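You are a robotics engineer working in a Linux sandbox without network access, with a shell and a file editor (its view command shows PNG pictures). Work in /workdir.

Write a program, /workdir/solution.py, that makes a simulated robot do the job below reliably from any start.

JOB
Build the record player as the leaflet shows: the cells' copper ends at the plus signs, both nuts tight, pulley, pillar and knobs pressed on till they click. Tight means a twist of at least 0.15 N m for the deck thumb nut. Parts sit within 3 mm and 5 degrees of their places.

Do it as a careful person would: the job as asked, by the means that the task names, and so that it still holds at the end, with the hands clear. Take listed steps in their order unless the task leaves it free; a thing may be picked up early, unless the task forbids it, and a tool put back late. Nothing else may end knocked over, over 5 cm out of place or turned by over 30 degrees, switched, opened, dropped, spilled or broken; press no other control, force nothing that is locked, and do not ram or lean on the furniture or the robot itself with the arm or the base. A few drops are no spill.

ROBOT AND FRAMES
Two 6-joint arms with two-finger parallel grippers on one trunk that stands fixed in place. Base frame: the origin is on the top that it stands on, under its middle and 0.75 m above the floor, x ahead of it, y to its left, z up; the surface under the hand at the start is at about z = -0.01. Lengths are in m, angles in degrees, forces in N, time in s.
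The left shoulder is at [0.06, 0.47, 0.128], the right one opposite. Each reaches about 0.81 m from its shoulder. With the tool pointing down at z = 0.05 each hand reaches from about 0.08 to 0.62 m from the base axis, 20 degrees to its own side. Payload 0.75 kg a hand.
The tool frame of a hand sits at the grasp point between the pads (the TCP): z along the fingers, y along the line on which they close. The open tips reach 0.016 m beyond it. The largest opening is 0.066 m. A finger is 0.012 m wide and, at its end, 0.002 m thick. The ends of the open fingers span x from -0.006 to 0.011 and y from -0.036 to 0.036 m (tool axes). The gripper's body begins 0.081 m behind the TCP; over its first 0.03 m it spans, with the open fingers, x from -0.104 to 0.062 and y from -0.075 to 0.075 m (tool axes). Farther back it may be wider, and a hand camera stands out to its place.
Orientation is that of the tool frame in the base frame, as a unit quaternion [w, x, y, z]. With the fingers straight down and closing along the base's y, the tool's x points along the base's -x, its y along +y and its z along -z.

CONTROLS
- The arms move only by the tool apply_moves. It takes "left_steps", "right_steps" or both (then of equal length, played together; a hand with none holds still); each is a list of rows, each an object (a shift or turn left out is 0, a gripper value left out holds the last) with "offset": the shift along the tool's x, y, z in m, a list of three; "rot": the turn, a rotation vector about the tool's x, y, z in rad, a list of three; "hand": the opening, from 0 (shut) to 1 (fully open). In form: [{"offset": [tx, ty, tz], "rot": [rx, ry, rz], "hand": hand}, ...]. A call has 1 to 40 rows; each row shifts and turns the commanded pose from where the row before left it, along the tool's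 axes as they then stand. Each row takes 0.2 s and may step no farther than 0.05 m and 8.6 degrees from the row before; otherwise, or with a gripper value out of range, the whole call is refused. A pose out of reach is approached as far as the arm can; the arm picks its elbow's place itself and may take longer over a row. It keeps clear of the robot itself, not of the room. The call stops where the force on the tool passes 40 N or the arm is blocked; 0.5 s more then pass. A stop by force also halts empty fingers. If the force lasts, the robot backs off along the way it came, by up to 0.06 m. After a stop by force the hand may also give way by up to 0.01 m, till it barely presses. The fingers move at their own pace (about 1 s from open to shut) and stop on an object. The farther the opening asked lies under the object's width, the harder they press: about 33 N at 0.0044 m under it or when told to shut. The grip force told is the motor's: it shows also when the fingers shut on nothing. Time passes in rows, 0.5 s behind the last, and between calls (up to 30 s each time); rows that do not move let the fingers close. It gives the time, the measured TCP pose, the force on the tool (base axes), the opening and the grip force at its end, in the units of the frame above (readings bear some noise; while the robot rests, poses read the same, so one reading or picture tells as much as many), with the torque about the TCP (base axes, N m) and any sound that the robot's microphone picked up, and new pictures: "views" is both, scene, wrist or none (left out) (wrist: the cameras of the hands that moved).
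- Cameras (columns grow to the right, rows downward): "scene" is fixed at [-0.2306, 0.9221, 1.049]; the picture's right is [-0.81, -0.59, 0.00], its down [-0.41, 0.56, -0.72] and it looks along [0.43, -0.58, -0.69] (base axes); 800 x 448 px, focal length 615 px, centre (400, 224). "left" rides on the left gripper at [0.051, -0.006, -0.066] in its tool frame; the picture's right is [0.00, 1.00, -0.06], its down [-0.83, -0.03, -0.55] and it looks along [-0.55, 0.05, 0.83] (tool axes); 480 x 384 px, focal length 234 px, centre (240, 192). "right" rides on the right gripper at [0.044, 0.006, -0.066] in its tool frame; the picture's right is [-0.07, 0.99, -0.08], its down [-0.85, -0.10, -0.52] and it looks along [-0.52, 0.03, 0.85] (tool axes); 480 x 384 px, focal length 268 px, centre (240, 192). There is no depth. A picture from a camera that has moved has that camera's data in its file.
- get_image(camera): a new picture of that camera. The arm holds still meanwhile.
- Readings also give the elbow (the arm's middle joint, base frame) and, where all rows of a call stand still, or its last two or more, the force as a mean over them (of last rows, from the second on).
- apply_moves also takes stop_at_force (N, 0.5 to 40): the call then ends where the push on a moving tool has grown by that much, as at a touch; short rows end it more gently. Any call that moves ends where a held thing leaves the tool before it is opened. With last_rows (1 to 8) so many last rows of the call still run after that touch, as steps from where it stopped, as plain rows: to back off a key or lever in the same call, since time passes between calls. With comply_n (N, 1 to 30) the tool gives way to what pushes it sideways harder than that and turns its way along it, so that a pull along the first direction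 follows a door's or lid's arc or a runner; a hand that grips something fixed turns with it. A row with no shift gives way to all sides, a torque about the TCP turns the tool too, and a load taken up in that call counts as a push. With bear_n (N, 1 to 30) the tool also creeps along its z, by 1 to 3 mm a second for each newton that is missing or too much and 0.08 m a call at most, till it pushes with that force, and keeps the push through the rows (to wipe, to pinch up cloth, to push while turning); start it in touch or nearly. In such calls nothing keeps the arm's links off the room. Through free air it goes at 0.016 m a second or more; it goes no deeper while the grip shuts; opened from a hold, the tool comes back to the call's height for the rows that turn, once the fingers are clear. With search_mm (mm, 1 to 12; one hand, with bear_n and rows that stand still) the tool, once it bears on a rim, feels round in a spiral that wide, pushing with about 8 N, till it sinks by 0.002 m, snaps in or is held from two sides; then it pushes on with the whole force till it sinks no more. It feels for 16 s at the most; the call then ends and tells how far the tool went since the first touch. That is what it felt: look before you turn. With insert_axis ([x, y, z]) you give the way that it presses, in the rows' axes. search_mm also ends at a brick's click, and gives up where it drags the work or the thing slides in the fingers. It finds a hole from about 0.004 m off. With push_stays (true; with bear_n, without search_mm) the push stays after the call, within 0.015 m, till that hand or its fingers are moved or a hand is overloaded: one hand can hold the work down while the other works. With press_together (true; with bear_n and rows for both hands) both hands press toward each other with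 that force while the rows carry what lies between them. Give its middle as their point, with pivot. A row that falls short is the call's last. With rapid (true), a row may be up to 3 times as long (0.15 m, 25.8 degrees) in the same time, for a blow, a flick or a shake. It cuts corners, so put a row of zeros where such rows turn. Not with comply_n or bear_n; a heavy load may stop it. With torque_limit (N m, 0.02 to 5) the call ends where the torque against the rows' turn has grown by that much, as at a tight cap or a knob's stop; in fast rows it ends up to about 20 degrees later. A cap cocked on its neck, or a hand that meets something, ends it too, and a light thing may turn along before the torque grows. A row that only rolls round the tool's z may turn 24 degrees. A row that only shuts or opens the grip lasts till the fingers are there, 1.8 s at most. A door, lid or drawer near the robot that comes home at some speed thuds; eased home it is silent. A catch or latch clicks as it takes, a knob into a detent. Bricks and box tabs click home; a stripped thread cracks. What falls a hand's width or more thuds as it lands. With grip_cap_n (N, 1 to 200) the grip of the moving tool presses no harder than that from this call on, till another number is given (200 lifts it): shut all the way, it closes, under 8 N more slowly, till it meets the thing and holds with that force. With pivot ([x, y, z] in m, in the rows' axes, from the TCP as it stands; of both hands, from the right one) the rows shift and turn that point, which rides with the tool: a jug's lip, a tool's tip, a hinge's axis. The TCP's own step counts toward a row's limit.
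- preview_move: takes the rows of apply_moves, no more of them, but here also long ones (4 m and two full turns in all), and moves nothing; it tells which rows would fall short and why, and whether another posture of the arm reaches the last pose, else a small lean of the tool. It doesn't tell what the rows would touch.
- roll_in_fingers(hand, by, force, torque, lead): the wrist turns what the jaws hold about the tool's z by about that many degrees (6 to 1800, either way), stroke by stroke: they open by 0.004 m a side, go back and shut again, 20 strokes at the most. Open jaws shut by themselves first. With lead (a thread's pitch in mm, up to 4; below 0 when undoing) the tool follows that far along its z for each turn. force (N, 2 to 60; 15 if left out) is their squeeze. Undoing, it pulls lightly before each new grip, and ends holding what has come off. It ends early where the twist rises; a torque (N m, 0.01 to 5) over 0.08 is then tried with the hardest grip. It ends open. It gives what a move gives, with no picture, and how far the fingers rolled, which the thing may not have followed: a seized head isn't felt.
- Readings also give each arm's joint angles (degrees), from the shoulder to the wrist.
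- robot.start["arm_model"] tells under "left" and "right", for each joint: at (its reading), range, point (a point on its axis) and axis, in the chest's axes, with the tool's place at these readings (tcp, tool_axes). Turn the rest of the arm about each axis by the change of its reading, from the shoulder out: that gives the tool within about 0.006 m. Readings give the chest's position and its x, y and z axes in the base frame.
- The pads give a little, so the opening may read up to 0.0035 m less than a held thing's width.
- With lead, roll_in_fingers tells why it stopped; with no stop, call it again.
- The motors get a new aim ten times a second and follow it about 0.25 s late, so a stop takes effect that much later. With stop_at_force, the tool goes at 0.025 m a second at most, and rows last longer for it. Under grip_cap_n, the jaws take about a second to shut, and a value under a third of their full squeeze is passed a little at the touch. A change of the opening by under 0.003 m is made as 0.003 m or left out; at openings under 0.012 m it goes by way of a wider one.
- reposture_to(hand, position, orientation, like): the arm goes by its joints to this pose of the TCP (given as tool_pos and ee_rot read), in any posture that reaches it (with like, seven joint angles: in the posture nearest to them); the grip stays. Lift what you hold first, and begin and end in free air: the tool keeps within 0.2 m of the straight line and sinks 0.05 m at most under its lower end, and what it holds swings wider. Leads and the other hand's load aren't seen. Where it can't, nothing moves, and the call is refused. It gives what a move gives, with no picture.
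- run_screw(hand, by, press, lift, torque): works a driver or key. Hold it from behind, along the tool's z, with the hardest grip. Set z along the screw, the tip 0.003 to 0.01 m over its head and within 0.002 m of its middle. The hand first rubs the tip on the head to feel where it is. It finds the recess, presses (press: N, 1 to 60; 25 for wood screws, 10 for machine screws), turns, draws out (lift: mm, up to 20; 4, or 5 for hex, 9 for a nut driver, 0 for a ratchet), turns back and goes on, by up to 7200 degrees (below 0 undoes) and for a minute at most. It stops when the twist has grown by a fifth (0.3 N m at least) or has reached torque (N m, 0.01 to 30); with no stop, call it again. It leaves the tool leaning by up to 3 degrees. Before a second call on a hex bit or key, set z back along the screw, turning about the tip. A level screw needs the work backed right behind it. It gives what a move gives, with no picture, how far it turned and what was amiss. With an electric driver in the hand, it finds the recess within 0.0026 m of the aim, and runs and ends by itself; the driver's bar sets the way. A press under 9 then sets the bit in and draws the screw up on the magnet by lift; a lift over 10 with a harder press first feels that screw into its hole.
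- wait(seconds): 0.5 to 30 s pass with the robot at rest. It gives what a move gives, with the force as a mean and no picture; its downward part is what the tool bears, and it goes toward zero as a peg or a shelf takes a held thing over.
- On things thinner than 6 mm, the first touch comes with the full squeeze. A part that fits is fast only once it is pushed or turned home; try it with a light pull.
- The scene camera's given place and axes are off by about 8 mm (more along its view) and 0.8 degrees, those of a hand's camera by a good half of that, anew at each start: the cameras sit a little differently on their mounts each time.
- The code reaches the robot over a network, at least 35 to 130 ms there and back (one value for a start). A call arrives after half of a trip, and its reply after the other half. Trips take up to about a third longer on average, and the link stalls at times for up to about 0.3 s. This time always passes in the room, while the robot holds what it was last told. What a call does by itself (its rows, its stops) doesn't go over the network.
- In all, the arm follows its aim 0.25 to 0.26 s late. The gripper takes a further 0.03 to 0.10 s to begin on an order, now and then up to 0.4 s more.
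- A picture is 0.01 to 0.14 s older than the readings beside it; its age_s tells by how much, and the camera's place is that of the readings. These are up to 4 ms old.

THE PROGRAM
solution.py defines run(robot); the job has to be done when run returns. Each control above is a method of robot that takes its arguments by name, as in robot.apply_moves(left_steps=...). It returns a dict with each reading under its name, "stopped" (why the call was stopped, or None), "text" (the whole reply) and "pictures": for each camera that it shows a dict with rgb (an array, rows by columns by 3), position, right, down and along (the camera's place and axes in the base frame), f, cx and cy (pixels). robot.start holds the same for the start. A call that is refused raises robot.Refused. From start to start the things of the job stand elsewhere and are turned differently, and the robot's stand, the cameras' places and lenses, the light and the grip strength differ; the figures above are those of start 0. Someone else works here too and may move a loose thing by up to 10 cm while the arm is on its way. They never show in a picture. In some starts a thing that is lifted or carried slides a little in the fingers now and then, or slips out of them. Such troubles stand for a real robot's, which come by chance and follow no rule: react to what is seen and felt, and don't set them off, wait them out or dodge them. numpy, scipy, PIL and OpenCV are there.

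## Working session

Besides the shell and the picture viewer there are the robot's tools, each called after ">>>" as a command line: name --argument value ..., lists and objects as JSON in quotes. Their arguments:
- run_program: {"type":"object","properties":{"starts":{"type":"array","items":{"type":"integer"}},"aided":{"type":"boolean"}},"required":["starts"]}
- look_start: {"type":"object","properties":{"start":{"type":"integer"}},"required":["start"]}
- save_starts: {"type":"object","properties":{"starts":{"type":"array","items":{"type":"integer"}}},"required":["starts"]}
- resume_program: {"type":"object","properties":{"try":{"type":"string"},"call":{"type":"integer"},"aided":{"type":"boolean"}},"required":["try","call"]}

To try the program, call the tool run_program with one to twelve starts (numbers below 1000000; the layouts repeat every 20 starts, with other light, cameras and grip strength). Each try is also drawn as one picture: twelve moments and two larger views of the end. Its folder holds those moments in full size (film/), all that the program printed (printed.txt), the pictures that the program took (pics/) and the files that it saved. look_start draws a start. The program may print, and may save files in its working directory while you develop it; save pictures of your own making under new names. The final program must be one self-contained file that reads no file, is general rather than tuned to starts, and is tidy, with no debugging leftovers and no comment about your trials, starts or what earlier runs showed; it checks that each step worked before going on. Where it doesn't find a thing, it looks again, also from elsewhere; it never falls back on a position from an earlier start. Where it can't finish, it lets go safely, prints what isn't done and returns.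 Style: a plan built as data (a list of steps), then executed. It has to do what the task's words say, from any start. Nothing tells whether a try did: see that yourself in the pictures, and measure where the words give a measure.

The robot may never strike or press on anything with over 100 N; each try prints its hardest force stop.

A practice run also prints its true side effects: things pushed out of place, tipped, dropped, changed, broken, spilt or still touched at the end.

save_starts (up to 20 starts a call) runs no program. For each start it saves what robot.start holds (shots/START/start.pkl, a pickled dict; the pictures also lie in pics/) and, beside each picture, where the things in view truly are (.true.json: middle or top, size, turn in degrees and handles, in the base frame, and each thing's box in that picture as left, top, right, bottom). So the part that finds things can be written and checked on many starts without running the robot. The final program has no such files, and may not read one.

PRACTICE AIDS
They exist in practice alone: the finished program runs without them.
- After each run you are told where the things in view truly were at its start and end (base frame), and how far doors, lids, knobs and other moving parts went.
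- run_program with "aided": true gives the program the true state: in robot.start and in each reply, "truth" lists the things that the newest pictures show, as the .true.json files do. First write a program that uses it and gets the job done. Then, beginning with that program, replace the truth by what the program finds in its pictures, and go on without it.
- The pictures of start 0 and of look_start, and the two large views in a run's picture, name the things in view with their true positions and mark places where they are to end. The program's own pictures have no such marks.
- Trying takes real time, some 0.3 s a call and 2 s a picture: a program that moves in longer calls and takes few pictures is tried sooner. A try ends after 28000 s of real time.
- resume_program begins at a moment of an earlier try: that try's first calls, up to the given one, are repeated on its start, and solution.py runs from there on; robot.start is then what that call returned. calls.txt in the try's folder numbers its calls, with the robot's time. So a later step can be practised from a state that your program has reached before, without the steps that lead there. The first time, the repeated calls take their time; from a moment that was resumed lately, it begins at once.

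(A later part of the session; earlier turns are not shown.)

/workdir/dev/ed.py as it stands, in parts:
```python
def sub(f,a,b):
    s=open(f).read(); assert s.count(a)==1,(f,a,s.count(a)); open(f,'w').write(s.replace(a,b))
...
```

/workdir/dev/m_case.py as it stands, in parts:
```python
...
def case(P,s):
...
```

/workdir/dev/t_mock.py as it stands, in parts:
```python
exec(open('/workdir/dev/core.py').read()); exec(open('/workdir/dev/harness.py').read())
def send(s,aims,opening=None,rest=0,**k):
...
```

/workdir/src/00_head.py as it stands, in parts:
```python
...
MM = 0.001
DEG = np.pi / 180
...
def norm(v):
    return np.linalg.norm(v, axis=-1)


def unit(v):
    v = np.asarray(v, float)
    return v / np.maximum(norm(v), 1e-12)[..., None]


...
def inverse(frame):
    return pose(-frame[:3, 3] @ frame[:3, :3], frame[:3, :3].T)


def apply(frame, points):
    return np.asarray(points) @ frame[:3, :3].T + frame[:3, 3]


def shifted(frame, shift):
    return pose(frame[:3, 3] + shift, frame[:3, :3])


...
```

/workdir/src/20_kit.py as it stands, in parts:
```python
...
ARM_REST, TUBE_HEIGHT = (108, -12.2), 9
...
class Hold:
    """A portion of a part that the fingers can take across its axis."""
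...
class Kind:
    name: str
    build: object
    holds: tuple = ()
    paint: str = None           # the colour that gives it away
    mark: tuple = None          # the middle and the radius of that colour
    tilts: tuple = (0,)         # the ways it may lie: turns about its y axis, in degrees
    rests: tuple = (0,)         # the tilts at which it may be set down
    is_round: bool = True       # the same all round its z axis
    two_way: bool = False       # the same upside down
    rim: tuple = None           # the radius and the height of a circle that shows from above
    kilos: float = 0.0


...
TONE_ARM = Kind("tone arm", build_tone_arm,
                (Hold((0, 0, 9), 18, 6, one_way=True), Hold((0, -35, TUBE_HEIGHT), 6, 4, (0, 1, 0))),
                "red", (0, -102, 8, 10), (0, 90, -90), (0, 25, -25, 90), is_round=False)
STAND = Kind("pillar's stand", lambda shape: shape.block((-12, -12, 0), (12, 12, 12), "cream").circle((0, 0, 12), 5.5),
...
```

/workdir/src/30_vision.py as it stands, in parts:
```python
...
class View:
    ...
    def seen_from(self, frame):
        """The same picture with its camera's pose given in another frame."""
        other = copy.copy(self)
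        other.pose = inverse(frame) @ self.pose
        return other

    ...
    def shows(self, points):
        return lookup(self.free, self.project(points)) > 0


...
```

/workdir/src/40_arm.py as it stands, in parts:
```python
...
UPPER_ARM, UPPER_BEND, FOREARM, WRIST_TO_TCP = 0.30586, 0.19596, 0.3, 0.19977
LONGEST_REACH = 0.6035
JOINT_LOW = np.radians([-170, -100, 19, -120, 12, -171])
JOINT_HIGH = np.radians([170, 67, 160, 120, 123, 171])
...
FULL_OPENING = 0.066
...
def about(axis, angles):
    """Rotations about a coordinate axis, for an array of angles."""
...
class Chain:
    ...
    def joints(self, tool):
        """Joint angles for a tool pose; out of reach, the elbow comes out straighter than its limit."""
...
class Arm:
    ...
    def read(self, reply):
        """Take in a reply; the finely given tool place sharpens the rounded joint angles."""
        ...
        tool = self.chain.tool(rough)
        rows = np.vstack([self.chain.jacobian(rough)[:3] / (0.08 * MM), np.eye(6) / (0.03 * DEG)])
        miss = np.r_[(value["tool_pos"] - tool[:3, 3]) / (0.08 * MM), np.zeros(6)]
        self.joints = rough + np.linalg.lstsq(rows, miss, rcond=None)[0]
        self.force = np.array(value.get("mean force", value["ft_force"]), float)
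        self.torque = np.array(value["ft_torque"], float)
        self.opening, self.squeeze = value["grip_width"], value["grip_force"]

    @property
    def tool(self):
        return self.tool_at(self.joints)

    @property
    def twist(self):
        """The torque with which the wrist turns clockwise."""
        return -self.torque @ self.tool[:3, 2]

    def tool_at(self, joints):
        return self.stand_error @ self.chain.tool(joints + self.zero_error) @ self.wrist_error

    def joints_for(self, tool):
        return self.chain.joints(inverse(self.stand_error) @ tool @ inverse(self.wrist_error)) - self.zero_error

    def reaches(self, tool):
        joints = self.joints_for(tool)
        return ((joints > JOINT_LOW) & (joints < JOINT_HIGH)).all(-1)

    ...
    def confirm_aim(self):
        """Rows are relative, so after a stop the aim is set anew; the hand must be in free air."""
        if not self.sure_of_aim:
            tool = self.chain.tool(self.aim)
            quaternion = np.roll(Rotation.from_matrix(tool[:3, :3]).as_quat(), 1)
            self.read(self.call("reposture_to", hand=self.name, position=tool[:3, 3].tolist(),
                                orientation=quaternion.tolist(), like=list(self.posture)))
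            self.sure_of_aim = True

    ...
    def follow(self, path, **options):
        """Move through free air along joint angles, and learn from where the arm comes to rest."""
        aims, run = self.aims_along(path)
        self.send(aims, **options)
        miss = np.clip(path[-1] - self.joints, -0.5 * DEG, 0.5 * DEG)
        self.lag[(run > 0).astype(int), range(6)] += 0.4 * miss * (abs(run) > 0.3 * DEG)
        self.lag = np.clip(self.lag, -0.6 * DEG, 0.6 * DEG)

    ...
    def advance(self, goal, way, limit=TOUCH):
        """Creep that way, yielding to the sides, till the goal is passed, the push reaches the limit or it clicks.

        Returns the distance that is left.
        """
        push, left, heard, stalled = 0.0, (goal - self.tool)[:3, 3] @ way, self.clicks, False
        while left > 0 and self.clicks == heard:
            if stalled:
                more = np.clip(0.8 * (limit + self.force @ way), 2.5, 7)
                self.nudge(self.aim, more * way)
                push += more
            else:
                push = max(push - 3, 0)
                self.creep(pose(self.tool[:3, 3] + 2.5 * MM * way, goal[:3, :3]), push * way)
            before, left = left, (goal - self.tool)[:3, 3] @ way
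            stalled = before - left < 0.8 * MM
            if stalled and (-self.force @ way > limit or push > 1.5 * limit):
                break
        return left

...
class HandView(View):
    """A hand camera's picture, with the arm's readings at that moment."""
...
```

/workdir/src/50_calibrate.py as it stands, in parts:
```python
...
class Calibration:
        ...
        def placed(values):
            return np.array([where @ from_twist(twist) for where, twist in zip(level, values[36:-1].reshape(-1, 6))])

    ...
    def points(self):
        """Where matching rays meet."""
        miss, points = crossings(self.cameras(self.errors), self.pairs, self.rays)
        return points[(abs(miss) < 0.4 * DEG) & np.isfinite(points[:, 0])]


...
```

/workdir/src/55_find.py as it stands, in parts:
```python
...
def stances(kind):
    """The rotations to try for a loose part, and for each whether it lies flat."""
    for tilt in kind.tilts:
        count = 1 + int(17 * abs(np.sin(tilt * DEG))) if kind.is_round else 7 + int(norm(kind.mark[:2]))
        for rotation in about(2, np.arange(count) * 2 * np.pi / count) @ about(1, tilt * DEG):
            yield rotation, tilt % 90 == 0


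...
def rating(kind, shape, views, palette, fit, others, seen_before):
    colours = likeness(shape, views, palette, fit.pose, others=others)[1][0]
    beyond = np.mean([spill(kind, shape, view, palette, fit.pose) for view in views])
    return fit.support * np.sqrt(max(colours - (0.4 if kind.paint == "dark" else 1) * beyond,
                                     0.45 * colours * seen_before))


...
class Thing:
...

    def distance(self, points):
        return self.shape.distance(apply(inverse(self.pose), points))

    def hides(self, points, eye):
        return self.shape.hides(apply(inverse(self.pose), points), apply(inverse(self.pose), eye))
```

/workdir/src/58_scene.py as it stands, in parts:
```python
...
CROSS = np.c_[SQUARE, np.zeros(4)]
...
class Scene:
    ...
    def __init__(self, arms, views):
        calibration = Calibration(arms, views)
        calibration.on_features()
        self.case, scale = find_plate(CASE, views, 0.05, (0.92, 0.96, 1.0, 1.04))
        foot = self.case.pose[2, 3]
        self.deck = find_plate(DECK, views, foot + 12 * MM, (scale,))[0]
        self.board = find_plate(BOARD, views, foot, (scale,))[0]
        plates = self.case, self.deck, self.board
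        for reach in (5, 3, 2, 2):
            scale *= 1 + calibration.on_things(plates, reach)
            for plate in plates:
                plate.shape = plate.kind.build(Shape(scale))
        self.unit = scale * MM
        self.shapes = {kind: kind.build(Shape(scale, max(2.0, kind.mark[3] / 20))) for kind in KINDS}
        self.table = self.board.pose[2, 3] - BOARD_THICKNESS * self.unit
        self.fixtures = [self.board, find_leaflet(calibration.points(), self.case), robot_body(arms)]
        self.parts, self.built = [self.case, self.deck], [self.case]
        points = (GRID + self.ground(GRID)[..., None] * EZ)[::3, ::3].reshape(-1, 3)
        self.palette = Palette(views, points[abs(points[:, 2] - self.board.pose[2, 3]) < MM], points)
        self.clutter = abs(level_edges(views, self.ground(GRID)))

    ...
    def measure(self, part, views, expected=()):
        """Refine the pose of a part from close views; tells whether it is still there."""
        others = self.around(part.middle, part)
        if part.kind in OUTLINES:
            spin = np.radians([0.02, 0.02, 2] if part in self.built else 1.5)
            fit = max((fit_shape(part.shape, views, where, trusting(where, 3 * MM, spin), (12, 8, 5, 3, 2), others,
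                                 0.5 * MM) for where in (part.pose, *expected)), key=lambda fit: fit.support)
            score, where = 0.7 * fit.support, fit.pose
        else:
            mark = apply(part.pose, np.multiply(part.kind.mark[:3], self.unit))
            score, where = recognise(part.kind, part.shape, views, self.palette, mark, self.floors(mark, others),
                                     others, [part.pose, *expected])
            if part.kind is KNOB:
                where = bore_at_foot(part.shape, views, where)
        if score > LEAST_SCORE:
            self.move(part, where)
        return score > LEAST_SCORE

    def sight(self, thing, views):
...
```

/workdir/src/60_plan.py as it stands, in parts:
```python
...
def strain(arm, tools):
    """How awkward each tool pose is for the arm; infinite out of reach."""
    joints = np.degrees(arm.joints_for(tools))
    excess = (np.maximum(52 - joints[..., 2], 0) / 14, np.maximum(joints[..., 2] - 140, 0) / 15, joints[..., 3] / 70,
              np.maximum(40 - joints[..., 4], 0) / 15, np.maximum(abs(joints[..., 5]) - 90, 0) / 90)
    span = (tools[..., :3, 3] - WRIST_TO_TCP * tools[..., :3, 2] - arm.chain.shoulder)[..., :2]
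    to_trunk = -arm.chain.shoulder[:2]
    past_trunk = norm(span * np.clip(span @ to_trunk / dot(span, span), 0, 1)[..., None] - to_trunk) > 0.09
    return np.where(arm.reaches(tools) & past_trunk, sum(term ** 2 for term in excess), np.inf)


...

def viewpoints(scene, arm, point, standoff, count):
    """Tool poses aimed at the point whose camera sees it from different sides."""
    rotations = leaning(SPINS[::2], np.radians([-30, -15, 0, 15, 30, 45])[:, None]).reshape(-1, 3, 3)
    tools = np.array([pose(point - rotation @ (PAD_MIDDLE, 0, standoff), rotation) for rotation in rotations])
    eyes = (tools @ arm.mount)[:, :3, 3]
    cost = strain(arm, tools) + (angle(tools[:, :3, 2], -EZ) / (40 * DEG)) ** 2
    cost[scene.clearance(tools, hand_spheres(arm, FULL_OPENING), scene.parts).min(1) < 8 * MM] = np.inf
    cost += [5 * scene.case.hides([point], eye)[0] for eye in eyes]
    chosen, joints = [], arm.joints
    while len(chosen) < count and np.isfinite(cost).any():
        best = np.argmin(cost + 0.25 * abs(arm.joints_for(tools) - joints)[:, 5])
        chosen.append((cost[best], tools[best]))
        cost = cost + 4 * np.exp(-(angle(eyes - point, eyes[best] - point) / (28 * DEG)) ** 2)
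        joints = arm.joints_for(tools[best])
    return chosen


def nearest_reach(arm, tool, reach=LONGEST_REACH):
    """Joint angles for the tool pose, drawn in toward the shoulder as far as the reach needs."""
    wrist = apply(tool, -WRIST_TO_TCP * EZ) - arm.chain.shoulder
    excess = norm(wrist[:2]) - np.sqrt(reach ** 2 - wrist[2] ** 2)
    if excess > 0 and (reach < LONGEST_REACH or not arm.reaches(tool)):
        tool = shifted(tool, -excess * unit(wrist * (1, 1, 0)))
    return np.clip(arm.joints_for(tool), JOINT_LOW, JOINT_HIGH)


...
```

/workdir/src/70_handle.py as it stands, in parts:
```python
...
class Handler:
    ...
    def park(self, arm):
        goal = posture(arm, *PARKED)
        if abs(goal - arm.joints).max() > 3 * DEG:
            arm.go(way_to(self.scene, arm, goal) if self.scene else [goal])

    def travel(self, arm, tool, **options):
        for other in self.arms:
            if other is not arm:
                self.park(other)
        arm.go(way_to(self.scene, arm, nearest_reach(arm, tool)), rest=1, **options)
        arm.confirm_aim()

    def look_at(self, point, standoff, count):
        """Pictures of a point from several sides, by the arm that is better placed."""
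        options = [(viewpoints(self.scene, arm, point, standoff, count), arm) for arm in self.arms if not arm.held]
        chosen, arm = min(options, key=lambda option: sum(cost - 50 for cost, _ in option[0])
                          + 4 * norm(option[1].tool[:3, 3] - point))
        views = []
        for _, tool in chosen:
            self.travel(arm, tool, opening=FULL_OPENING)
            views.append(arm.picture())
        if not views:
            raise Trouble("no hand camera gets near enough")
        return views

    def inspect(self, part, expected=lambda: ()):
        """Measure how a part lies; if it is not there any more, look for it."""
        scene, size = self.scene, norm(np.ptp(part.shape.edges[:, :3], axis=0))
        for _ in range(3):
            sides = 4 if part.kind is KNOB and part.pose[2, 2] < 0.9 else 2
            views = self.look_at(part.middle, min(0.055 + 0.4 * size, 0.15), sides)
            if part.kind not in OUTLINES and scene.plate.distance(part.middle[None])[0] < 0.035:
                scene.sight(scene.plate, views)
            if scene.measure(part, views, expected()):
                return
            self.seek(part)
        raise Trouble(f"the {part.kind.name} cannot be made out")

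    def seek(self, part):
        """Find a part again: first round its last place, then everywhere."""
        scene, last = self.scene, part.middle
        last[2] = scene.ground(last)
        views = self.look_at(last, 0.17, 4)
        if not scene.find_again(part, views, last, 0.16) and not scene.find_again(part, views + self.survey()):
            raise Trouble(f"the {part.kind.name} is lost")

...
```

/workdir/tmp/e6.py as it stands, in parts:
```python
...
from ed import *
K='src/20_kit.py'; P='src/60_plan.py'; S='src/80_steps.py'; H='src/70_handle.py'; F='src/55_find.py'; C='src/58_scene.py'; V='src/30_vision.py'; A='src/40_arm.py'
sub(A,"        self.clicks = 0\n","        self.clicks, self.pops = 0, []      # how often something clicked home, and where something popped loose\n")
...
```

```bash
cd /workdir && cat dev/ed.py && cat > tmp/e1.py <<'E'
exec(open('/workdir/dev/ed.py').read())
f='src/40_arm.py'
sub(f,'LONGEST_REACH = 0.6035\n','LONGEST_REACH = 0.593       # with a straighter elbow the readings stray from the truth\n')
sub(f,'[-170, -100, 19,','[-170, -100, 30,')
sub(f,"+= 0.4 * miss * (abs(run) > 0.3 * DEG)","+= 0.4 * miss * (abs(run) > 0.3 * DEG) * self.sure_of_aim")
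sub(f,'"""Rows are relative, so after a stop the aim is set anew; the hand must be in free air."""','"""Rows are relative, so after a stop of either arm the aim is set anew; the hand must be in free air."""')
sub(f,"more = np.clip(0.8 * (limit + self.force @ way), 2.5, 7)","more = np.clip(min(0.8 * (limit + self.force @ way), -self.force @ way), 2.5, 7)")
sub(f,"push > 1.5 * limit","push >= 1.5 * limit")
f='src/60_plan.py'
sub(f,"""    excess = (np.maximum(52 - joints[..., 2], 0) / 14, np.maximum(joints[..., 2] - 140, 0) / 15, joints[..., 3] / 70,
              np.maximum(40 - joints[..., 4], 0) / 15, np.maximum(abs(joints[..., 5]) - 90, 0) / 90)
""","""    excess = ((56 - elbow) / 12, (42 - elbow) / 4, (elbow - 140) / 15, abs(twist) / 70, (40 - bend) / 15,
              (abs(roll) - 90) / 90)
""")
sub(f,"    joints = np.degrees(arm.joints_for(tools))\n","    elbow, twist, bend, roll = np.moveaxis(np.degrees(arm.joints_for(tools)), -1, 0)[2:]\n")
sub(f,"sum(term ** 2 for term in excess)","sum(np.maximum(term, 0) ** 2 for term in excess)")
sub(f,"""    if excess > 0 and (reach < LONGEST_REACH or not arm.reaches(tool)):
        tool = shifted(tool, -excess * unit(wrist * (1, 1, 0)))
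    return np.clip(arm.joints_for(tool), JOINT_LOW, JOINT_HIGH)""","""    return np.clip(arm.joints_for(shifted(tool, -max(excess, 0) * unit(wrist * (1, 1, 0)))), JOINT_LOW, JOINT_HIGH)""")
sub(f,'''def viewpoints(scene, arm, point, standoff, count):
    """Tool poses aimed at the point whose camera sees it from different sides."""
''','''def viewpoints(scene, arm, points, standoff, count):
    """Tool poses whose camera sees the points from different sides."""
    point = points.mean(0)
''')
sub(f,"    cost += [5 * scene.case.hides([point], eye)[0] for eye in eyes]\n","""    cost += [5 * scene.case.hides([point], eye)[0] for eye in eyes]
    cost -= [8 * scene.outlooks[arm].shows(apply(inverse(tool), points)).mean() for tool in tools]
""")
f='src/58_scene.py'
sub(f,"        self.clutter = abs(","        self.outlooks = {view.arm: view.seen_from(view.tool) for view in views}\n        self.clutter = abs(")
f='src/70_handle.py'
sub(f,"                self.park(other)\n","                self.park(other)\n                other.sure_of_aim = False\n")
sub(f,'''    def look_at(self, point, standoff, count):
        """Pictures of a point from several sides, by the arm that is better placed."""
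        options = [(viewpoints(self.scene, arm, point, standoff''','''    def look_at(self, points, standoff, count):
        """Pictures of the points from several sides, by the arm that is better placed."""
        options = [(viewpoints(self.scene, arm, points, standoff''')
sub(f,"option[1].tool[:3, 3] - point))","option[1].tool[:3, 3] - points.mean(0)))")
sub(f,"self.look_at(part.middle, min(","self.look_at(part.corners, min(")
sub(f,"self.look_at(last, 0.17, 4)","self.look_at(last + 0.06 * CROSS, 0.17, 4)")
f='src/55_find.py'
sub(f,"""    def distance(self, points):
        return self.shape.distance(""","""    @property
    def corners(self):
        \"\"\"Those of a box round the thing, with a small margin.\"\"\"
        half = np.ptp(self.shape.edges[:, :3], axis=0) / 2 + 4 * MM
        return apply(self.pose, self.shape.middle + half * list(itertools.product((1, -1), repeat=3)))

    def distance(self, points):
        return self.shape.distance(""")
sub(f,"""    for tilt in kind.tilts:
        count = 1 + int(17 * abs(np.sin(tilt * DEG))) if kind.is_round else 7 + int(norm(kind.mark[:2]))
        for rotation in about(2, np.arange(count) * 2 * np.pi / count) @ about(1, tilt * DEG):
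            yield rotation, tilt % 90 == 0
""","""    for axis, tilt in [(1, tilt) for tilt in kind.tilts] + [(0, nod) for nod in kind.nods]:
        count = 1 + int(17 * abs(np.sin(tilt * DEG))) if kind.is_round else 7 + int(norm(kind.mark[:2]))
        for rotation in about(2, np.arange(count) * 2 * np.pi / count) @ about(axis, tilt * DEG):
            yield rotation, tilt % 90 == 0
""")
sub(f,"""    return fit.support * np.sqrt(max(colours - (0.4 if kind.paint == "dark" else 1) * beyond,
                                     0.45 * colours * seen_before))""","""    colours = max(colours - (0.4 if kind.paint == "dark" else 1) * beyond, 0.45 * colours * seen_before)
    shown = np.any([view.shows(apply(fit.pose, shape.edges[:, :3])) for view in views], 0).mean()
    return fit.support * shown * np.sqrt(colours)""")
f='src/20_kit.py'
sub(f,"    is_round: bool = True ","    nods: tuple = ()            # more ways it may lie: turns about its x axis\n    is_round: bool = True ")
sub(f,"Hold((0, -35, TUBE_HEIGHT), 6, 4, (0, 1, 0))),","Hold((0, -35, TUBE_HEIGHT), 6, 4, (0, 1, 0), spare=True)),")
sub(f,"(0, 25, -25, 90), is_round=False)","(0, 25, -25, 90), (-8, -4, 4, 8), is_round=False)")
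sub('dev/harness.py',"    return sc\n","""    sc.outlooks={}
    for a in arms:
        o=a.opening; a.opening=FULL_OPENING; v=HandView(a,a.robot.start['pictures'][a.name]); a.opening=o; sc.outlooks[a]=v.seen_from(v.tool)
    return sc
""")
E
python3 tmp/e1.py; grep -n "middle" src/10_shape.py; sed -n 1,60p src/55_find.py
```

```text
def sub(f,a,b):
    s=open(f).read(); assert s.count(a)==1,(f,a,s.count(a)); open(f,'w').write(s.replace(a,b))
def cut(f,a,b,new):
    s=open(f).read(); i=s.index(a); j=s.index(b,i) if b else len(s); open(f,'w').write(s[:i]+new+s[j:])
24:    def middle(self):
106:            middle = centre + (first + second) * half
107:            self.line(middle - axes[i] * half, middle + axes[i] * half, first, second, rounding=rounding,
127:            for middle, size in (((x + side * (a - wall / 2), y), (wall / 2, b)),
129:                self.solid((*middle, (low + high) / 2), (*size, (high - low) / 2))
130:                self.patch((*middle, high), size, paint)
# ---------------------------------------------------------------------------
# Finding things in pictures
# ---------------------------------------------------------------------------

GRID_STEP = 3 * MM
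GRID = np.stack(np.meshgrid(np.arange(-0.06, 0.74, GRID_STEP), np.arange(-0.66, 0.66, GRID_STEP), [0.0],
                            indexing="ij"), -1)[:, :, 0]


def peaks(score, apart, count):
    """The grid places of the highest local maxima."""
    top = (score == ndimage.maximum_filter(score, 2 * int(apart / GRID_STEP) + 1)) & (score > 0)
    return [tuple(cell) for cell in np.argwhere(top)[np.argsort(-score[top])[:count]]]


def level_edges(views, height):
    """Edges on which the views agree at this height, as vectors of twice their direction."""
    total, count = 0.0, 0.5
    for view in views:
        pixels = view.project(GRID + np.multiply.outer(height, EZ))
        shown = cv2.erode(lookup(view.free, pixels), np.ones((3, 3))) * (norm(GRID - view.pose[:3, 3]) < 0.5)
        plan = sample(cv2.GaussianBlur(view.rgb, (0, 0), 1.2), pixels).astype(np.float32) @ OPPONENT.T
        doubled = ((cv2.Sobel(plan, -1, 0, 1) + 1j * cv2.Sobel(plan, -1, 1, 0)) ** 2).sum(-1)
        total, count = total + shown * doubled / (abs(doubled) + 40 ** 2), count + shown
    return ndimage.gaussian_filter(total / count, 1.0)


def rectangles(views, height, half, scales, count=3):
    """Likely level rectangles of this size: the pose of their middle, and their scale."""
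    spectrum = np.fft.fft2(level_edges(views, height))
    options = list(itertools.product(scales, np.arange(0, np.pi, 6 / max(half))))
    corners = np.array([complex(i * half[0], j * half[1]) for i, j in SQUARE]) * MM / GRID_STEP
    sides = np.roll(corners, -1) - corners
    border = corners + np.linspace(0, 1, 200)[:, None] * sides
    best, choice = np.zeros(spectrum.shape), np.zeros(spectrum.shape, int)
    for index, (scale, yaw) in enumerate(options):
        cells, template = np.rint(border * scale * np.exp(1j * yaw)), np.zeros_like(spectrum)
        np.add.at(template, (cells.real.astype(int), cells.imag.astype(int)),
                  np.broadcast_to(-(sides * np.exp(1j * yaw)) ** 2 / abs(sides), cells.shape))
        score = np.fft.ifft2(spectrum * np.fft.fft2(template).conj()).real
        best, choice = np.maximum(best, score), np.where(score > best, index, choice)
    return [(pose(GRID[cell] + height * EZ, turn(options[choice[cell]][1] * EZ)), options[choice[cell]][0])
            for cell in peaks(best, 0.03, count)]


def circles(views, height, radius):
    """For each grid place, how well the views show a level circle round it."""
    reach = np.arange(-int(radius / GRID_STEP) - 2, int(radius / GRID_STEP) + 3)
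    offset = reach[:, None] + 1j * reach
    band = np.exp(-(abs(offset) - radius / GRID_STEP) ** 2)
    return ndimage.correlate(level_edges(views, height), band * np.exp(2j * np.angle(offset)) / band.sum()).real


def nearest_views(views, points, count):
    """The views that show most of these points, and largest."""
    points = np.reshape(points, (-1, 3))
    worth = [np.mean(view.shows(points) / norm(points - view.pose[:3, 3])) for view in views]
    return [views[i] for i in np.argsort(worth)[::-1][:count] if worth[i] > 0]
```

```bash
cd /workdir; ls; wc -l src/*; cat src/00_head.py src/10_shape.py src/20_kit.py
```

```text
body.py
dev
full.py
pics
runs
shots
solution.py
src
start0
tmp
xlib.py
    94 src/00_head.py
   186 src/10_shape.py
   172 src/20_kit.py
   150 src/30_vision.py
   314 src/40_arm.py
   152 src/50_calibrate.py
   220 src/55_find.py
   195 src/58_scene.py
   188 src/60_plan.py
   163 src/70_handle.py
   328 src/80_steps.py
  2162 total
"""Build the record player kit with two soft arms and their hand cameras."""
import copy
import itertools
from contextlib import suppress
from dataclasses import dataclass
from functools import lru_cache

import cv2
import numpy as np
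from scipy import ndimage
from scipy.linalg import block_diag
from scipy.spatial.transform import Rotation

MM = 0.001
DEG = np.pi / 180
EX, EY, EZ = np.eye(3)
HANDS = ("left", "right")


# ---------------------------------------------------------------------------
# Poses (4 x 4 matrices) and twists (shift, then rotation vector)
# ---------------------------------------------------------------------------

def norm(v):
    return np.linalg.norm(v, axis=-1)


def unit(v):
    v = np.asarray(v, float)
    return v / np.maximum(norm(v), 1e-12)[..., None]


def dot(a, b):
    return np.sum(a * b, axis=-1)


def angle(a, b):
    return np.arccos(np.clip(dot(unit(a), unit(b)), -1, 1))


def wrap(a):
    return (a + np.pi) % (2 * np.pi) - np.pi


def heading(v):
    return np.arctan2(v[1], v[0])


def turn(rotvec):
    return cv2.Rodrigues(np.array(rotvec, float))[0]


def rotvec(rotation):
    return Rotation.from_matrix(rotation).as_rotvec()


def swing(a, b):
    """The smallest rotation that takes direction a to direction b."""
    axis = np.cross(a, b)
    if norm(axis) < 1e-9:
        axis = np.cross(a, EX if abs(unit(a)[0]) < 0.9 else EY)
    return turn(unit(axis) * angle(a, b))


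def pose(place=(0, 0, 0), rotation=None):
    out = np.eye(4)
    out[:3, 3] = place
    if rotation is not None:
        out[:3, :3] = rotation
    return out


def inverse(frame):
    return pose(-frame[:3, 3] @ frame[:3, :3], frame[:3, :3].T)


def apply(frame, points):
    return np.asarray(points) @ frame[:3, :3].T + frame[:3, 3]


def shifted(frame, shift):
    return pose(frame[:3, 3] + shift, frame[:3, :3])


def turned(frame, rotation, about):
    return pose(about + rotation @ (frame[:3, 3] - about), rotation @ frame[:3, :3])


def from_twist(twist):
    return pose(twist[:3], turn(twist[3:6]))


def to_twist(frame):
    return np.r_[frame[:3, 3], rotvec(frame[:3, :3])]
# ---------------------------------------------------------------------------
# Shapes: turned and box-like pieces, given in millimetres
# ---------------------------------------------------------------------------

SQUARE = ((1, 1), (-1, 1), (-1, -1), (1, -1))


def crease_weight(paint, other):
    return 1.0 if paint != other else 0.0 if paint == "black" else 0.4


class Shape:
    """A rigid body as edges (for fitting), skin points (for colour) and solids (for hiding and clearance)."""

    def __init__(self, scale=1.0, spacing=2.0):
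        self.unit = scale * MM
        self.spacing = spacing
        self.edges = np.zeros((0, 17))   # point, tangent, both faces' normals and widths, rounding, weights
        self.limbs = np.zeros((0, 9))    # point on the axis, axis, radius, slope, side
        self.skin = np.zeros((0, 7))     # point, normal, paint
        self.solids = []                 # centre, axes, half sizes, round

    @property
    def middle(self):
        return (self.skin[:, :3].min(0) + self.skin[:, :3].max(0)) / 2

    def _edge(self, points, tangent, first, second, widths=(99, 99), rounding=0.0, rim=1.0, crease=1.0):
        """An edge weighs `rim` where only one of its faces is seen and `crease` where both are."""
        style = np.r_[np.r_[widths, rounding] * self.unit, rim, crease]
        columns = [np.broadcast_to(c, points.shape) for c in (points * self.unit, tangent, first, second)]
        self.edges = np.vstack([self.edges, np.hstack(columns + [np.tile(style, (len(points), 1))])])

    def _skin(self, points, normal, paint):
        if paint:
            rows = np.c_[points * self.unit, np.broadcast_to(normal, points.shape),
                         np.full(len(points), list(PAINTS).index(paint))]
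            self.skin = np.vstack([self.skin, rows])

    def _steps(self, length, least=1, coarser=1.0):
        count = max(least, int(length / (self.spacing * coarser) + 0.43))
        return (np.arange(count) + 0.5) / count

    def _spokes(self, radius, axis, least=12, coarser=1.0):
        around = 2 * np.pi * self._steps(2 * np.pi * radius, least, coarser)
        return np.c_[np.cos(around), np.sin(around), 0 * around] @ swing(EZ, axis).T

    def solid(self, centre, half, axes=np.eye(3), is_round=False):
        self.solids.append((np.array(centre) * self.unit, axes, np.array(half) * self.unit, is_round))
        return self

    def line(self, start, end, first=EZ, second=EZ, **style):
        start, end = np.array(start, float), np.array(end, float)
        points = start + np.outer(self._steps(norm(end - start), 2), end - start)
        self._edge(points, unit(end - start), first, second, **style)
        return self

    def polygon(self, corners, **style):
        for start, end in zip(corners, np.roll(corners, -1, axis=0)):
            self.line(start, end, **style)
        return self

    def circle(self, centre, radius, normal=EZ, least=20, **style):
        spokes = self._spokes(radius, normal, least)
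        self._edge(centre + radius * spokes, np.cross(normal, spokes), normal, normal, **style)
        return self

    def patch(self, centre, half, paint, coarser=2.0):
        grid = itertools.product(*((2 * self._steps(2 * h, 1, coarser) - 1) * h for h in half), [0])
        self._skin(np.array(list(grid)) + centre, EZ, paint)
        return self

    def lathe(self, profile, at=(0, 0, 0), axis=EZ, rounding=0.0, filled=True):
        """A turned piece. Profile rows are radius, height and the next face's paint; the body is on their left."""
        at, axis = np.array(at, float), np.array(axis, float)
        corners = np.array([row[:2] for row in profile], float)
        runs = np.diff(corners, axis=0)
        normals = unit(np.c_[runs[:, 1], -runs[:, 0]])
        for i, ((radius, height), before, after) in enumerate(zip(corners[1:-1], normals, normals[1:])):
            spokes = self._spokes(radius, axis)
            bend = before[0] * after[1] - before[1] * after[0]
            self._edge(at + radius * spokes + height * axis, np.cross(axis, spokes),
                       before[0] * spokes + before[1] * axis, after[0] * spokes + after[1] * axis,
                       widths=norm(runs[i:i + 2]) * (1 if bend else 3),
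                       rounding=rounding * (bend > 0.9 and before[0] + after[0] > 0),
                       rim=float(bend > 0.01), crease=crease_weight(profile[i][2], profile[i + 1][2]))
        for start, run, normal, row in zip(corners, runs, normals, profile):
            for radius, height in start + np.outer(self._steps(norm(run), 0, 2.0), run):
                spokes = self._spokes(radius, axis, 3, 2.0)
                self._skin(at + radius * spokes + height * axis, normal[0] * spokes + normal[1] * axis, row[2])
            if run[1] < 1.2 or normal[0] < 0.3:
                continue
            for (radius, height), side in itertools.product(start + np.outer(self._steps(run[1]), run), (1, -1)):
                limb = np.r_[(at + height * axis) * self.unit, axis, radius * self.unit, run[0] / run[1], side]
                self.limbs = np.vstack([self.limbs, limb])
            slices = 1 + int(abs(run[0]) / 3) if filled else 0
            for radius, height in start + np.outer((np.arange(slices) + 0.5) / max(slices, 1), run):
                radius -= abs(run[0]) / slices / 2
                self.solid(at + height * axis, (radius, radius, run[1] / slices / 2), swing(EZ, axis), True)
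        return self

    def block(self, low, high, paint=None, rounding=0.0, filled=True):
        low, high = np.array(low, float), np.array(high, float)
        centre, half, axes = (low + high) / 2, abs(high - low) / 2, np.eye(3)
        for i, a, b in itertools.product(range(3), (1, -1), (1, -1)):
            first, second = a * axes[i - 1], b * axes[i - 2]
            middle = centre + (first + second) * half
            self.line(middle - axes[i] * half, middle + axes[i] * half, first, second, rounding=rounding,
                      widths=(2 * half[i - 2], 2 * half[i - 1]), crease=crease_weight(paint, paint))
        for i, side in itertools.product(range(3), (1, -1)):
            ticks = [[side] if j == i else 2 * self._steps(2 * half[j], 1, 2.0) - 1 for j in range(3)]
            self._skin(centre + np.array(list(itertools.product(*ticks))) * half, side * axes[i], paint)
        return self.solid(centre, half) if filled else self

    def tray(self, centre, half, wall, low, floor, high, paint):
        """Four upright walls round an open rectangle."""
        (x, y), (a, b) = centre, half
        inner = np.array([(x + i * (a - wall), y + j * (b - wall), 0) for i, j in SQUARE])
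        outer = np.array([(x + i * a, y + j * b, 0) for i, j in SQUARE])
        style = dict(widths=(wall, high - low), crease=crease_weight(paint, paint))
        self.polygon(inner + floor * EZ)
        for i, out in enumerate((EX, EY, -EX, -EY)):
            self.line(*outer[[i - 1, i]] + high * EZ, EZ, out, **style)
            self.line(*inner[[i - 1, i]] + high * EZ, EZ, -out, **style)
            self.line(*outer[[i - 1, i]] + low * EZ, -EZ, out, rim=0.5)
            self.line(outer[i] + low * EZ, outer[i] + high * EZ, out, np.cross(EZ, out), crease=0.0)
        for side in (1, -1):
            for middle, size in (((x + side * (a - wall / 2), y), (wall / 2, b)),
                                 ((x, y + side * (b - wall / 2)), (a, wall / 2))):
                self.solid((*middle, (low + high) / 2), (*size, (high - low) / 2))
                self.patch((*middle, high), size, paint)
        return self

    def outline(self, eye, resolution):
        """Points, their shifts by rounding, tangents and weights of the edges as seen from the eye.

        Edges that face away weigh nothing, nor do creases within `resolution` (an angle) of the next edge.
        """
        point, tangent, first, second = (self.edges[:, i:i + 3] for i in (0, 3, 6, 9))
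        rounding, as_rim, as_crease = self.edges[:, 14:].T
        ray = unit(eye - point)
        facing = np.c_[dot(first, ray), dot(second, ray)]
        crease = facing.min(1) > 0
        rim = (facing.max(1) > 0.05) & ~crease
        out = unit(np.cross(tangent, ray))
        out = np.where(crease[:, None], unit(first + second), out * np.sign(dot(out, first + second))[:, None])
        inset = rounding[:, None] * (out - first - second)
        apart = (facing * self.edges[:, 12:14]).min(1) > resolution * norm(eye - point)
        weight = rim * as_rim + apart * as_crease * np.where(rounding > 0, 0.6, 1.0)
        centre, axis = self.limbs[:, :3], self.limbs[:, 3:6]
        radius, slope, side = self.limbs[:, 6:].T
        height = dot(eye - centre, axis)
        across = eye - centre - height[:, None] * axis
        cosine = (radius + slope * height) / np.maximum(norm(across), 1e-9)
        sine = side * np.sqrt(np.clip(1 - cosine ** 2, 0, 1))
        spoke = np.clip(cosine, -1, 1)[:, None] * unit(across) + sine[:, None] * np.cross(axis, unit(across))
        limb_weight = (abs(cosine) < 0.95) * norm(across) / norm(eye - centre)
        return (np.vstack([point, centre + radius[:, None] * spoke]), np.vstack([inset, 0 * spoke]),
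                np.vstack([tangent, unit(axis + slope[:, None] * spoke)]), np.r_[weight, limb_weight])

    def hides(self, points, eye):
        """Which of the points lie behind this body, seen from the eye (all in its own frame)."""
        if not self.solids:
            return np.zeros(len(points), bool)
        centre, axes, half, is_round = (np.array(column) for column in zip(*self.solids))
        start = (points - centre[:, None]) @ axes
        ray = (eye - centre[:, None]) @ axes - start + 1e-12
        half = half[:, None] - 0.35 * MM
        a, b = (-half - start) / ray, (half - start) / ray
        enter, leave = np.maximum(np.minimum(a, b).max(-1), 0), np.minimum(np.maximum(a, b).min(-1), 1)
        start, ray = start[..., :2], ray[..., :2]
        nearest = np.clip(-dot(start, ray) / dot(ray, ray), enter, leave)
        beside = is_round[:, None] & (norm(start + nearest[..., None] * ray) > half[..., 0])
        return ((enter < leave) & ~beside).any(0)

    def distance(self, points):
        """Signed distance from points in this body's frame to its solids; far ones get a lower bound."""
        radius = max(norm(centre) + norm(half) for centre, _, half, _ in self.solids)
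        distance = norm(points) - radius
        near = distance < 0.06
        nearest, points = np.inf, points[near]
        for centre, axes, half, is_round in self.solids:
            local = abs((points - centre) @ axes)
            gap = np.c_[norm(local[:, :2]), local[:, 2]] - half[1:] if is_round else local - half
            nearest = np.minimum(nearest, norm(np.maximum(gap, 0)) + np.minimum(gap.max(-1), 0))
        distance[near] = nearest
        return distance
# ---------------------------------------------------------------------------
# The kit at its nominal size (mm); the deck's axes are the case's when it is on
# ---------------------------------------------------------------------------

# Colours against the board's grey: log red/green, log blue/green and log brightness; means, then spreads.
PAINTS = {
    "grey": ((0.0, 0.0, 0.0), (0.05, 0.05, 0.25)),
    "cream": ((0.06, -0.15, 0.55), (0.05, 0.06, 0.2)),
    "wood": ((0.43, -0.42, -0.1), (0.08, 0.12, 0.3)),
    "pine": ((0.29, -0.47, -0.3), (0.08, 0.1, 0.4)),
    "black": ((0.05, -0.06, -1.0), (0.06, 0.09, 0.4)),
    "dark": ((0.03, -0.03, -0.75), (0.05, 0.06, 0.3)),
    "steel": ((0.05, -0.06, 0.2), (0.06, 0.08, 0.45)),
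    "brass": ((0.27, -0.85, -0.3), (0.08, 0.22, 0.35)),
    "copper": ((0.58, -0.62, -0.5), (0.12, 0.2, 0.35)),
    "brown": ((0.28, -0.18, -0.65), (0.09, 0.1, 0.35)),
    "red": ((0.82, -0.07, -0.35), (0.24, 0.13, 0.35)),
    "teal": ((-0.53, -0.02, -0.25), (0.14, 0.08, 0.35)),
    "blue": ((-0.1, 0.3, -0.8), (0.1, 0.14, 0.35)),
}

FLOOR, RIM, DECK_TOP, DECK_THICKNESS = 10, 45, 50.4, 4
BOARD_HALF, BOARD_THICKNESS = (430, 180), 12
STUDS = ((122, -82), (-122, 82))
HOLDERS = ((-60, 36), (-60, -36))
KNOB_SHAFTS = ((36, -80), (76, -80))
MOTOR_AXIS, SPEAKER_AXIS, PILLAR_AXIS, IDLER_AXIS, PLATTER_AXIS = (61.5, 65.8), (70, -20), (108, 55), (37.5, 65.8), (-35, 5)
ARM_REST, TUBE_HEIGHT = (108, -12.2), 9


def build_board(shape):
    shape.spacing = 15
    return shape.block((*np.negative(BOARD_HALF), -BOARD_THICKNESS), (*BOARD_HALF, 0), "grey")


def build_case(shape):
    shape.spacing = 5
    shape.tray((0, 0), (140, 100), 8, 3.6, FLOOR, RIM, "wood").solid((0, 0, FLOOR / 2), (132, 92, FLOOR / 2))
    shape.spacing = 3
    for x, y in HOLDERS:
        shape.tray((x, y), (29.6, 16.9), 3.4, FLOOR, FLOOR, 20.3, "black")
        for sign, paint in ((42, "red"), (-42, "black")):
            shape.polygon([(x + sign + 9 * i, y + 9 * j, FLOOR) for i, j in SQUARE])
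            for i, j in SQUARE:
                shape.patch((x + sign + 5.5 * i, y + 5.5 * j, FLOOR), (2, 2), paint, 0.6)
    for x, y in STUDS:
        shape.block((x - 10, y - 10, FLOOR), (x + 10, y + 10, RIM), "pine")
        shape.lathe([(3, RIM, "steel"), (3, 63, "steel"), (0, 63, None)], (x, y, 0), rounding=1)
    for axis, outer, inner, top in ((MOTOR_AXIS, 18.3, 15.5, 18), (SPEAKER_AXIS, 17.6, 14.2, 16)):
        shape.lathe([(outer + 5, FLOOR, None), (outer, FLOOR, "black"), (outer, top, "black"), (inner, top, "black"),
                     (inner, FLOOR, None), (0, FLOOR, None)], (*axis, 0), filled=False)
    return shape


def build_deck(shape):
    shape.spacing = 6
    shape.block((-140, -100, -DECK_THICKNESS), (140, 100, 0), "cream")
    shape.spacing = 2
    for axis, radius in ((STUDS[0], 3.3), (STUDS[1], 3.3), (MOTOR_AXIS, 6.4), (PILLAR_AXIS, 4.9)):
        shape.circle((*axis, 0), radius)
    shape.lathe([(15, 0, None), (11.7, 0, "steel"), (11.7, 15.5, "steel"), (0, 15.5, None)], (*PLATTER_AXIS, 0),
                rounding=2)
    for axis, collar, top in ((IDLER_AXIS, 4.8, 14.4), (KNOB_SHAFTS[0], 2.9, 11.8), (KNOB_SHAFTS[1], 2.9, 11.8)):
        shape.lathe([(9, 0, None), (5.9, 0, "steel"), (5.9, collar, "steel"), (2.9, collar, "steel"),
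                     (2.9, top, "steel"), (0, top, None)], (*axis, 0), rounding=0.5)
    x, y = ARM_REST
    shape.block((x - 7.5, y - 3.55, 0), (x + 7.5, y + 3.55, 20.8), "black")
    for side in (1, -1):
        shape.block((x + 4.5 * side, y - 3.55, 20.8), (x + 7.5 * side, y + 3.55, 29), "black")
    return shape


def build_tone_arm(shape):
    shape.lathe([(0, 0, "steel"), (9, 0, "steel"), (9, 18, "steel"), (0, 18, None)], rounding=0.5)
    shape.lathe([(3, -91, "steel"), (3, -8.5, None)], (0, 0, TUBE_HEIGHT), EY)
    shape.lathe([(4, 8.5, "steel"), (4, 16, "steel"), (2.9, 16, "steel"), (2.9, 34.4, "steel"), (0, 34.4, None)],
                (0, 0, TUBE_HEIGHT), EY, rounding=0.4)
    return shape.block((-7.5, -113.6, 1), (7.5, -91, 13.3), "red", rounding=0.6)


def turned_from(*profile, rounding=0.6):
    return lambda shape: shape.lathe(profile, rounding=rounding)


def ring(radius, height, bore, paint):
    return turned_from((0, 0, None), (bore, 0, paint), (radius, 0, paint), (radius, height, paint),
                       (bore, height, None), (0, height, None))


@dataclass(frozen=True)
class Hold:
    """A portion of a part that the fingers can take across its axis."""
    middle: tuple
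    width: float
    bite: float                 # how far the fingertips reach beyond the middle
    axis: tuple = (0, 0, 1)
    one_way: bool = False       # the fingers close along the portion's x only
    spare: bool = False         # good only for taking the part out of a tight spot


def around_or_by_ends(low, high, width, bite):
    middle = (0, 0, (low + high) / 2)
    return Hold(middle, width, bite), Hold(middle, high - low, 4, (1, 0, 0), one_way=True, spare=True)


@dataclass(frozen=True)
class Kind:
    name: str
    build: object
    holds: tuple = ()
    paint: str = None           # the colour that gives it away
    mark: tuple = None          # the middle and the radius of that colour
    tilts: tuple = (0,)         # the ways it may lie: turns about its y axis, in degrees
    rests: tuple = (0,)         # the tilts at which it may be set down
    nods: tuple = ()            # more ways it may lie: turns about its x axis
    is_round: bool = True       # the same all round its z axis
    two_way: bool = False       # the same upside down
    rim: tuple = None           # the radius and the height of a circle that shows from above
    kilos: float = 0.0


BOARD = Kind("board", build_board)
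CASE = Kind("case", build_case)
DECK = Kind("deck", build_deck, (Hold((*PLATTER_AXIS, 8), 23.4, 5.3, one_way=True),), is_round=False, kilos=0.2)
SPEAKER = Kind(
    "speaker",
    turned_from((0, 0, "steel"), (14, 0, "steel"), (14, 17, "steel"), (26, 17, "steel"), (26, 27, "steel"),
                (23, 27, "dark"), (23, 28, "dark"), (0, 28, None), rounding=1.0),
    (Hold((0, 0, 22), 52, 8),), "dark", (0, 0, 24, 20), (0, 25, 57, 180), (0, 57), rim=(25, 27), kilos=0.06)
MOTOR = Kind(
    "motor",
    turned_from((0, 0, "steel"), (14.8, 0, "steel"), (14.8, 11.2, "blue"), (14.8, 21, "steel"), (14.8, 30, "steel"),
                (5, 30, "steel"), (5, 44, "steel"), (2, 44, "steel"), (2, 53, "steel"), (0, 53, None), rounding=1.0),
    (Hold((0, 0, 21), 30, 7), Hold((0, 0, 21), 30, 3, spare=True)), "blue", (0, 0, 16, 24), (0, 25, 90), (0, 90),
    rim=(15, 30), kilos=0.06)
CELL = Kind(
    "cell",
    turned_from((0, -25, "teal"), (12.8, -25, "teal"), (12.8, 9.2, "copper"), (12.8, 24, "copper"), (0, 24, None),
                rounding=1.2),
    around_or_by_ends(-25, 25, 26, 6), "teal", (0, 0, -8, 14), (70, 90, 110, 0, 180), (90,), kilos=0.06)
NUT = Kind("nut", ring(12.1, 12, 2.8, "brass"), around_or_by_ends(0, 12, 25, 3.5), "brass", (0, 0, 7, 12),
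           (0, 28, 55, 90), (0, 25), two_way=True, rim=(12, 11))
PULLEY = Kind("pulley", ring(6.9, 12, 1.9, "brass"), around_or_by_ends(0, 12, 14, 3.5), "brass", (0, 0, 7, 7),
              (0, 40, 90), (0, 20, 90), two_way=True)
WEIGHT = Kind("counterweight", ring(8.85, 13.8, 3.05, "brass"), around_or_by_ends(0, 13.8, 18, 4.4), "brass",
              (0, 0, 7, 9), (0, 67, 90), (0, 90), two_way=True)
KNOB = Kind(
    "knob",
    turned_from((0, 0, None), (3, 0, "brown"), (10.8, 0, "brown"), (10.8, 16, "brown"), (0, 16, None), rounding=1.6),
    around_or_by_ends(0, 16, 22, 5.5), "brown", (0, 0, 9, 11), (0, 28, 55, 90, 180), (0, 90), rim=(10.5, 15))
IDLER = Kind(
    "idler",
    turned_from((0, 0, "red"), (15.9, 0, "red"), (15.9, 9, "red"), (11.2, 9, "steel"), (11.2, 9.8, "steel"),
                (2.7, 9.8, None), (0, 9.8, None), rounding=0.5),
    (Hold((0, 0, 5), 32, 2.5),), "red", (0, 0, 7, 20), (0, 25, 90, 180), (0, 90))
PILLAR = Kind(
    "pillar",
    turned_from((0, 0, "steel"), (4.3, 0, "steel"), (4.3, 10, "dark"), (10.9, 10, "dark"), (10.9, 26, "dark"),
                (2.8, 26, "steel"), (2.8, 40, "steel"), (0, 40, None)),
    (Hold((0, 0, 18), 22, 5.3), Hold((0, 0, 18), 22, 2.2, spare=True)), "dark", (0, 0, 18, 11), (0, 75, 90, 105), (90,))
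PLATTER = Kind(
    "platter",
    turned_from((0, 0, "steel"), (77.9, 0, "steel"), (77.9, 8.5, "steel"), (73.8, 8.5, "dark"), (73.8, 10, "dark"),
                (18.6, 10, "steel"), (18.6, 22, "steel"), (2.5, 22, "steel"), (2.5, 25, "steel"), (0, 25, None),
                rounding=1.2),
    (Hold((0, 0, 16), 38, 3.4),), "dark", (0, 0, 10, 75), (0, 8), rim=(76, 9), kilos=0.25)
TONE_ARM = Kind("tone arm", build_tone_arm,
                (Hold((0, 0, 9), 18, 6, one_way=True), Hold((0, -35, TUBE_HEIGHT), 6, 4, (0, 1, 0), spare=True)),
                "red", (0, -102, 8, 10), (0, 90, -90), (0, 25, -25, 90), (-8, -4, 4, 8), is_round=False)
STAND = Kind("pillar's stand", lambda shape: shape.block((-12, -12, 0), (12, 12, 12), "cream").circle((0, 0, 12), 5.5),
             (), "cream", (0, 0, 9, 13), is_round=False)
KINDS = (SPEAKER, MOTOR, CELL, NUT, PULLEY, WEIGHT, KNOB, IDLER, PILLAR, PLATTER, TONE_ARM, STAND)
```

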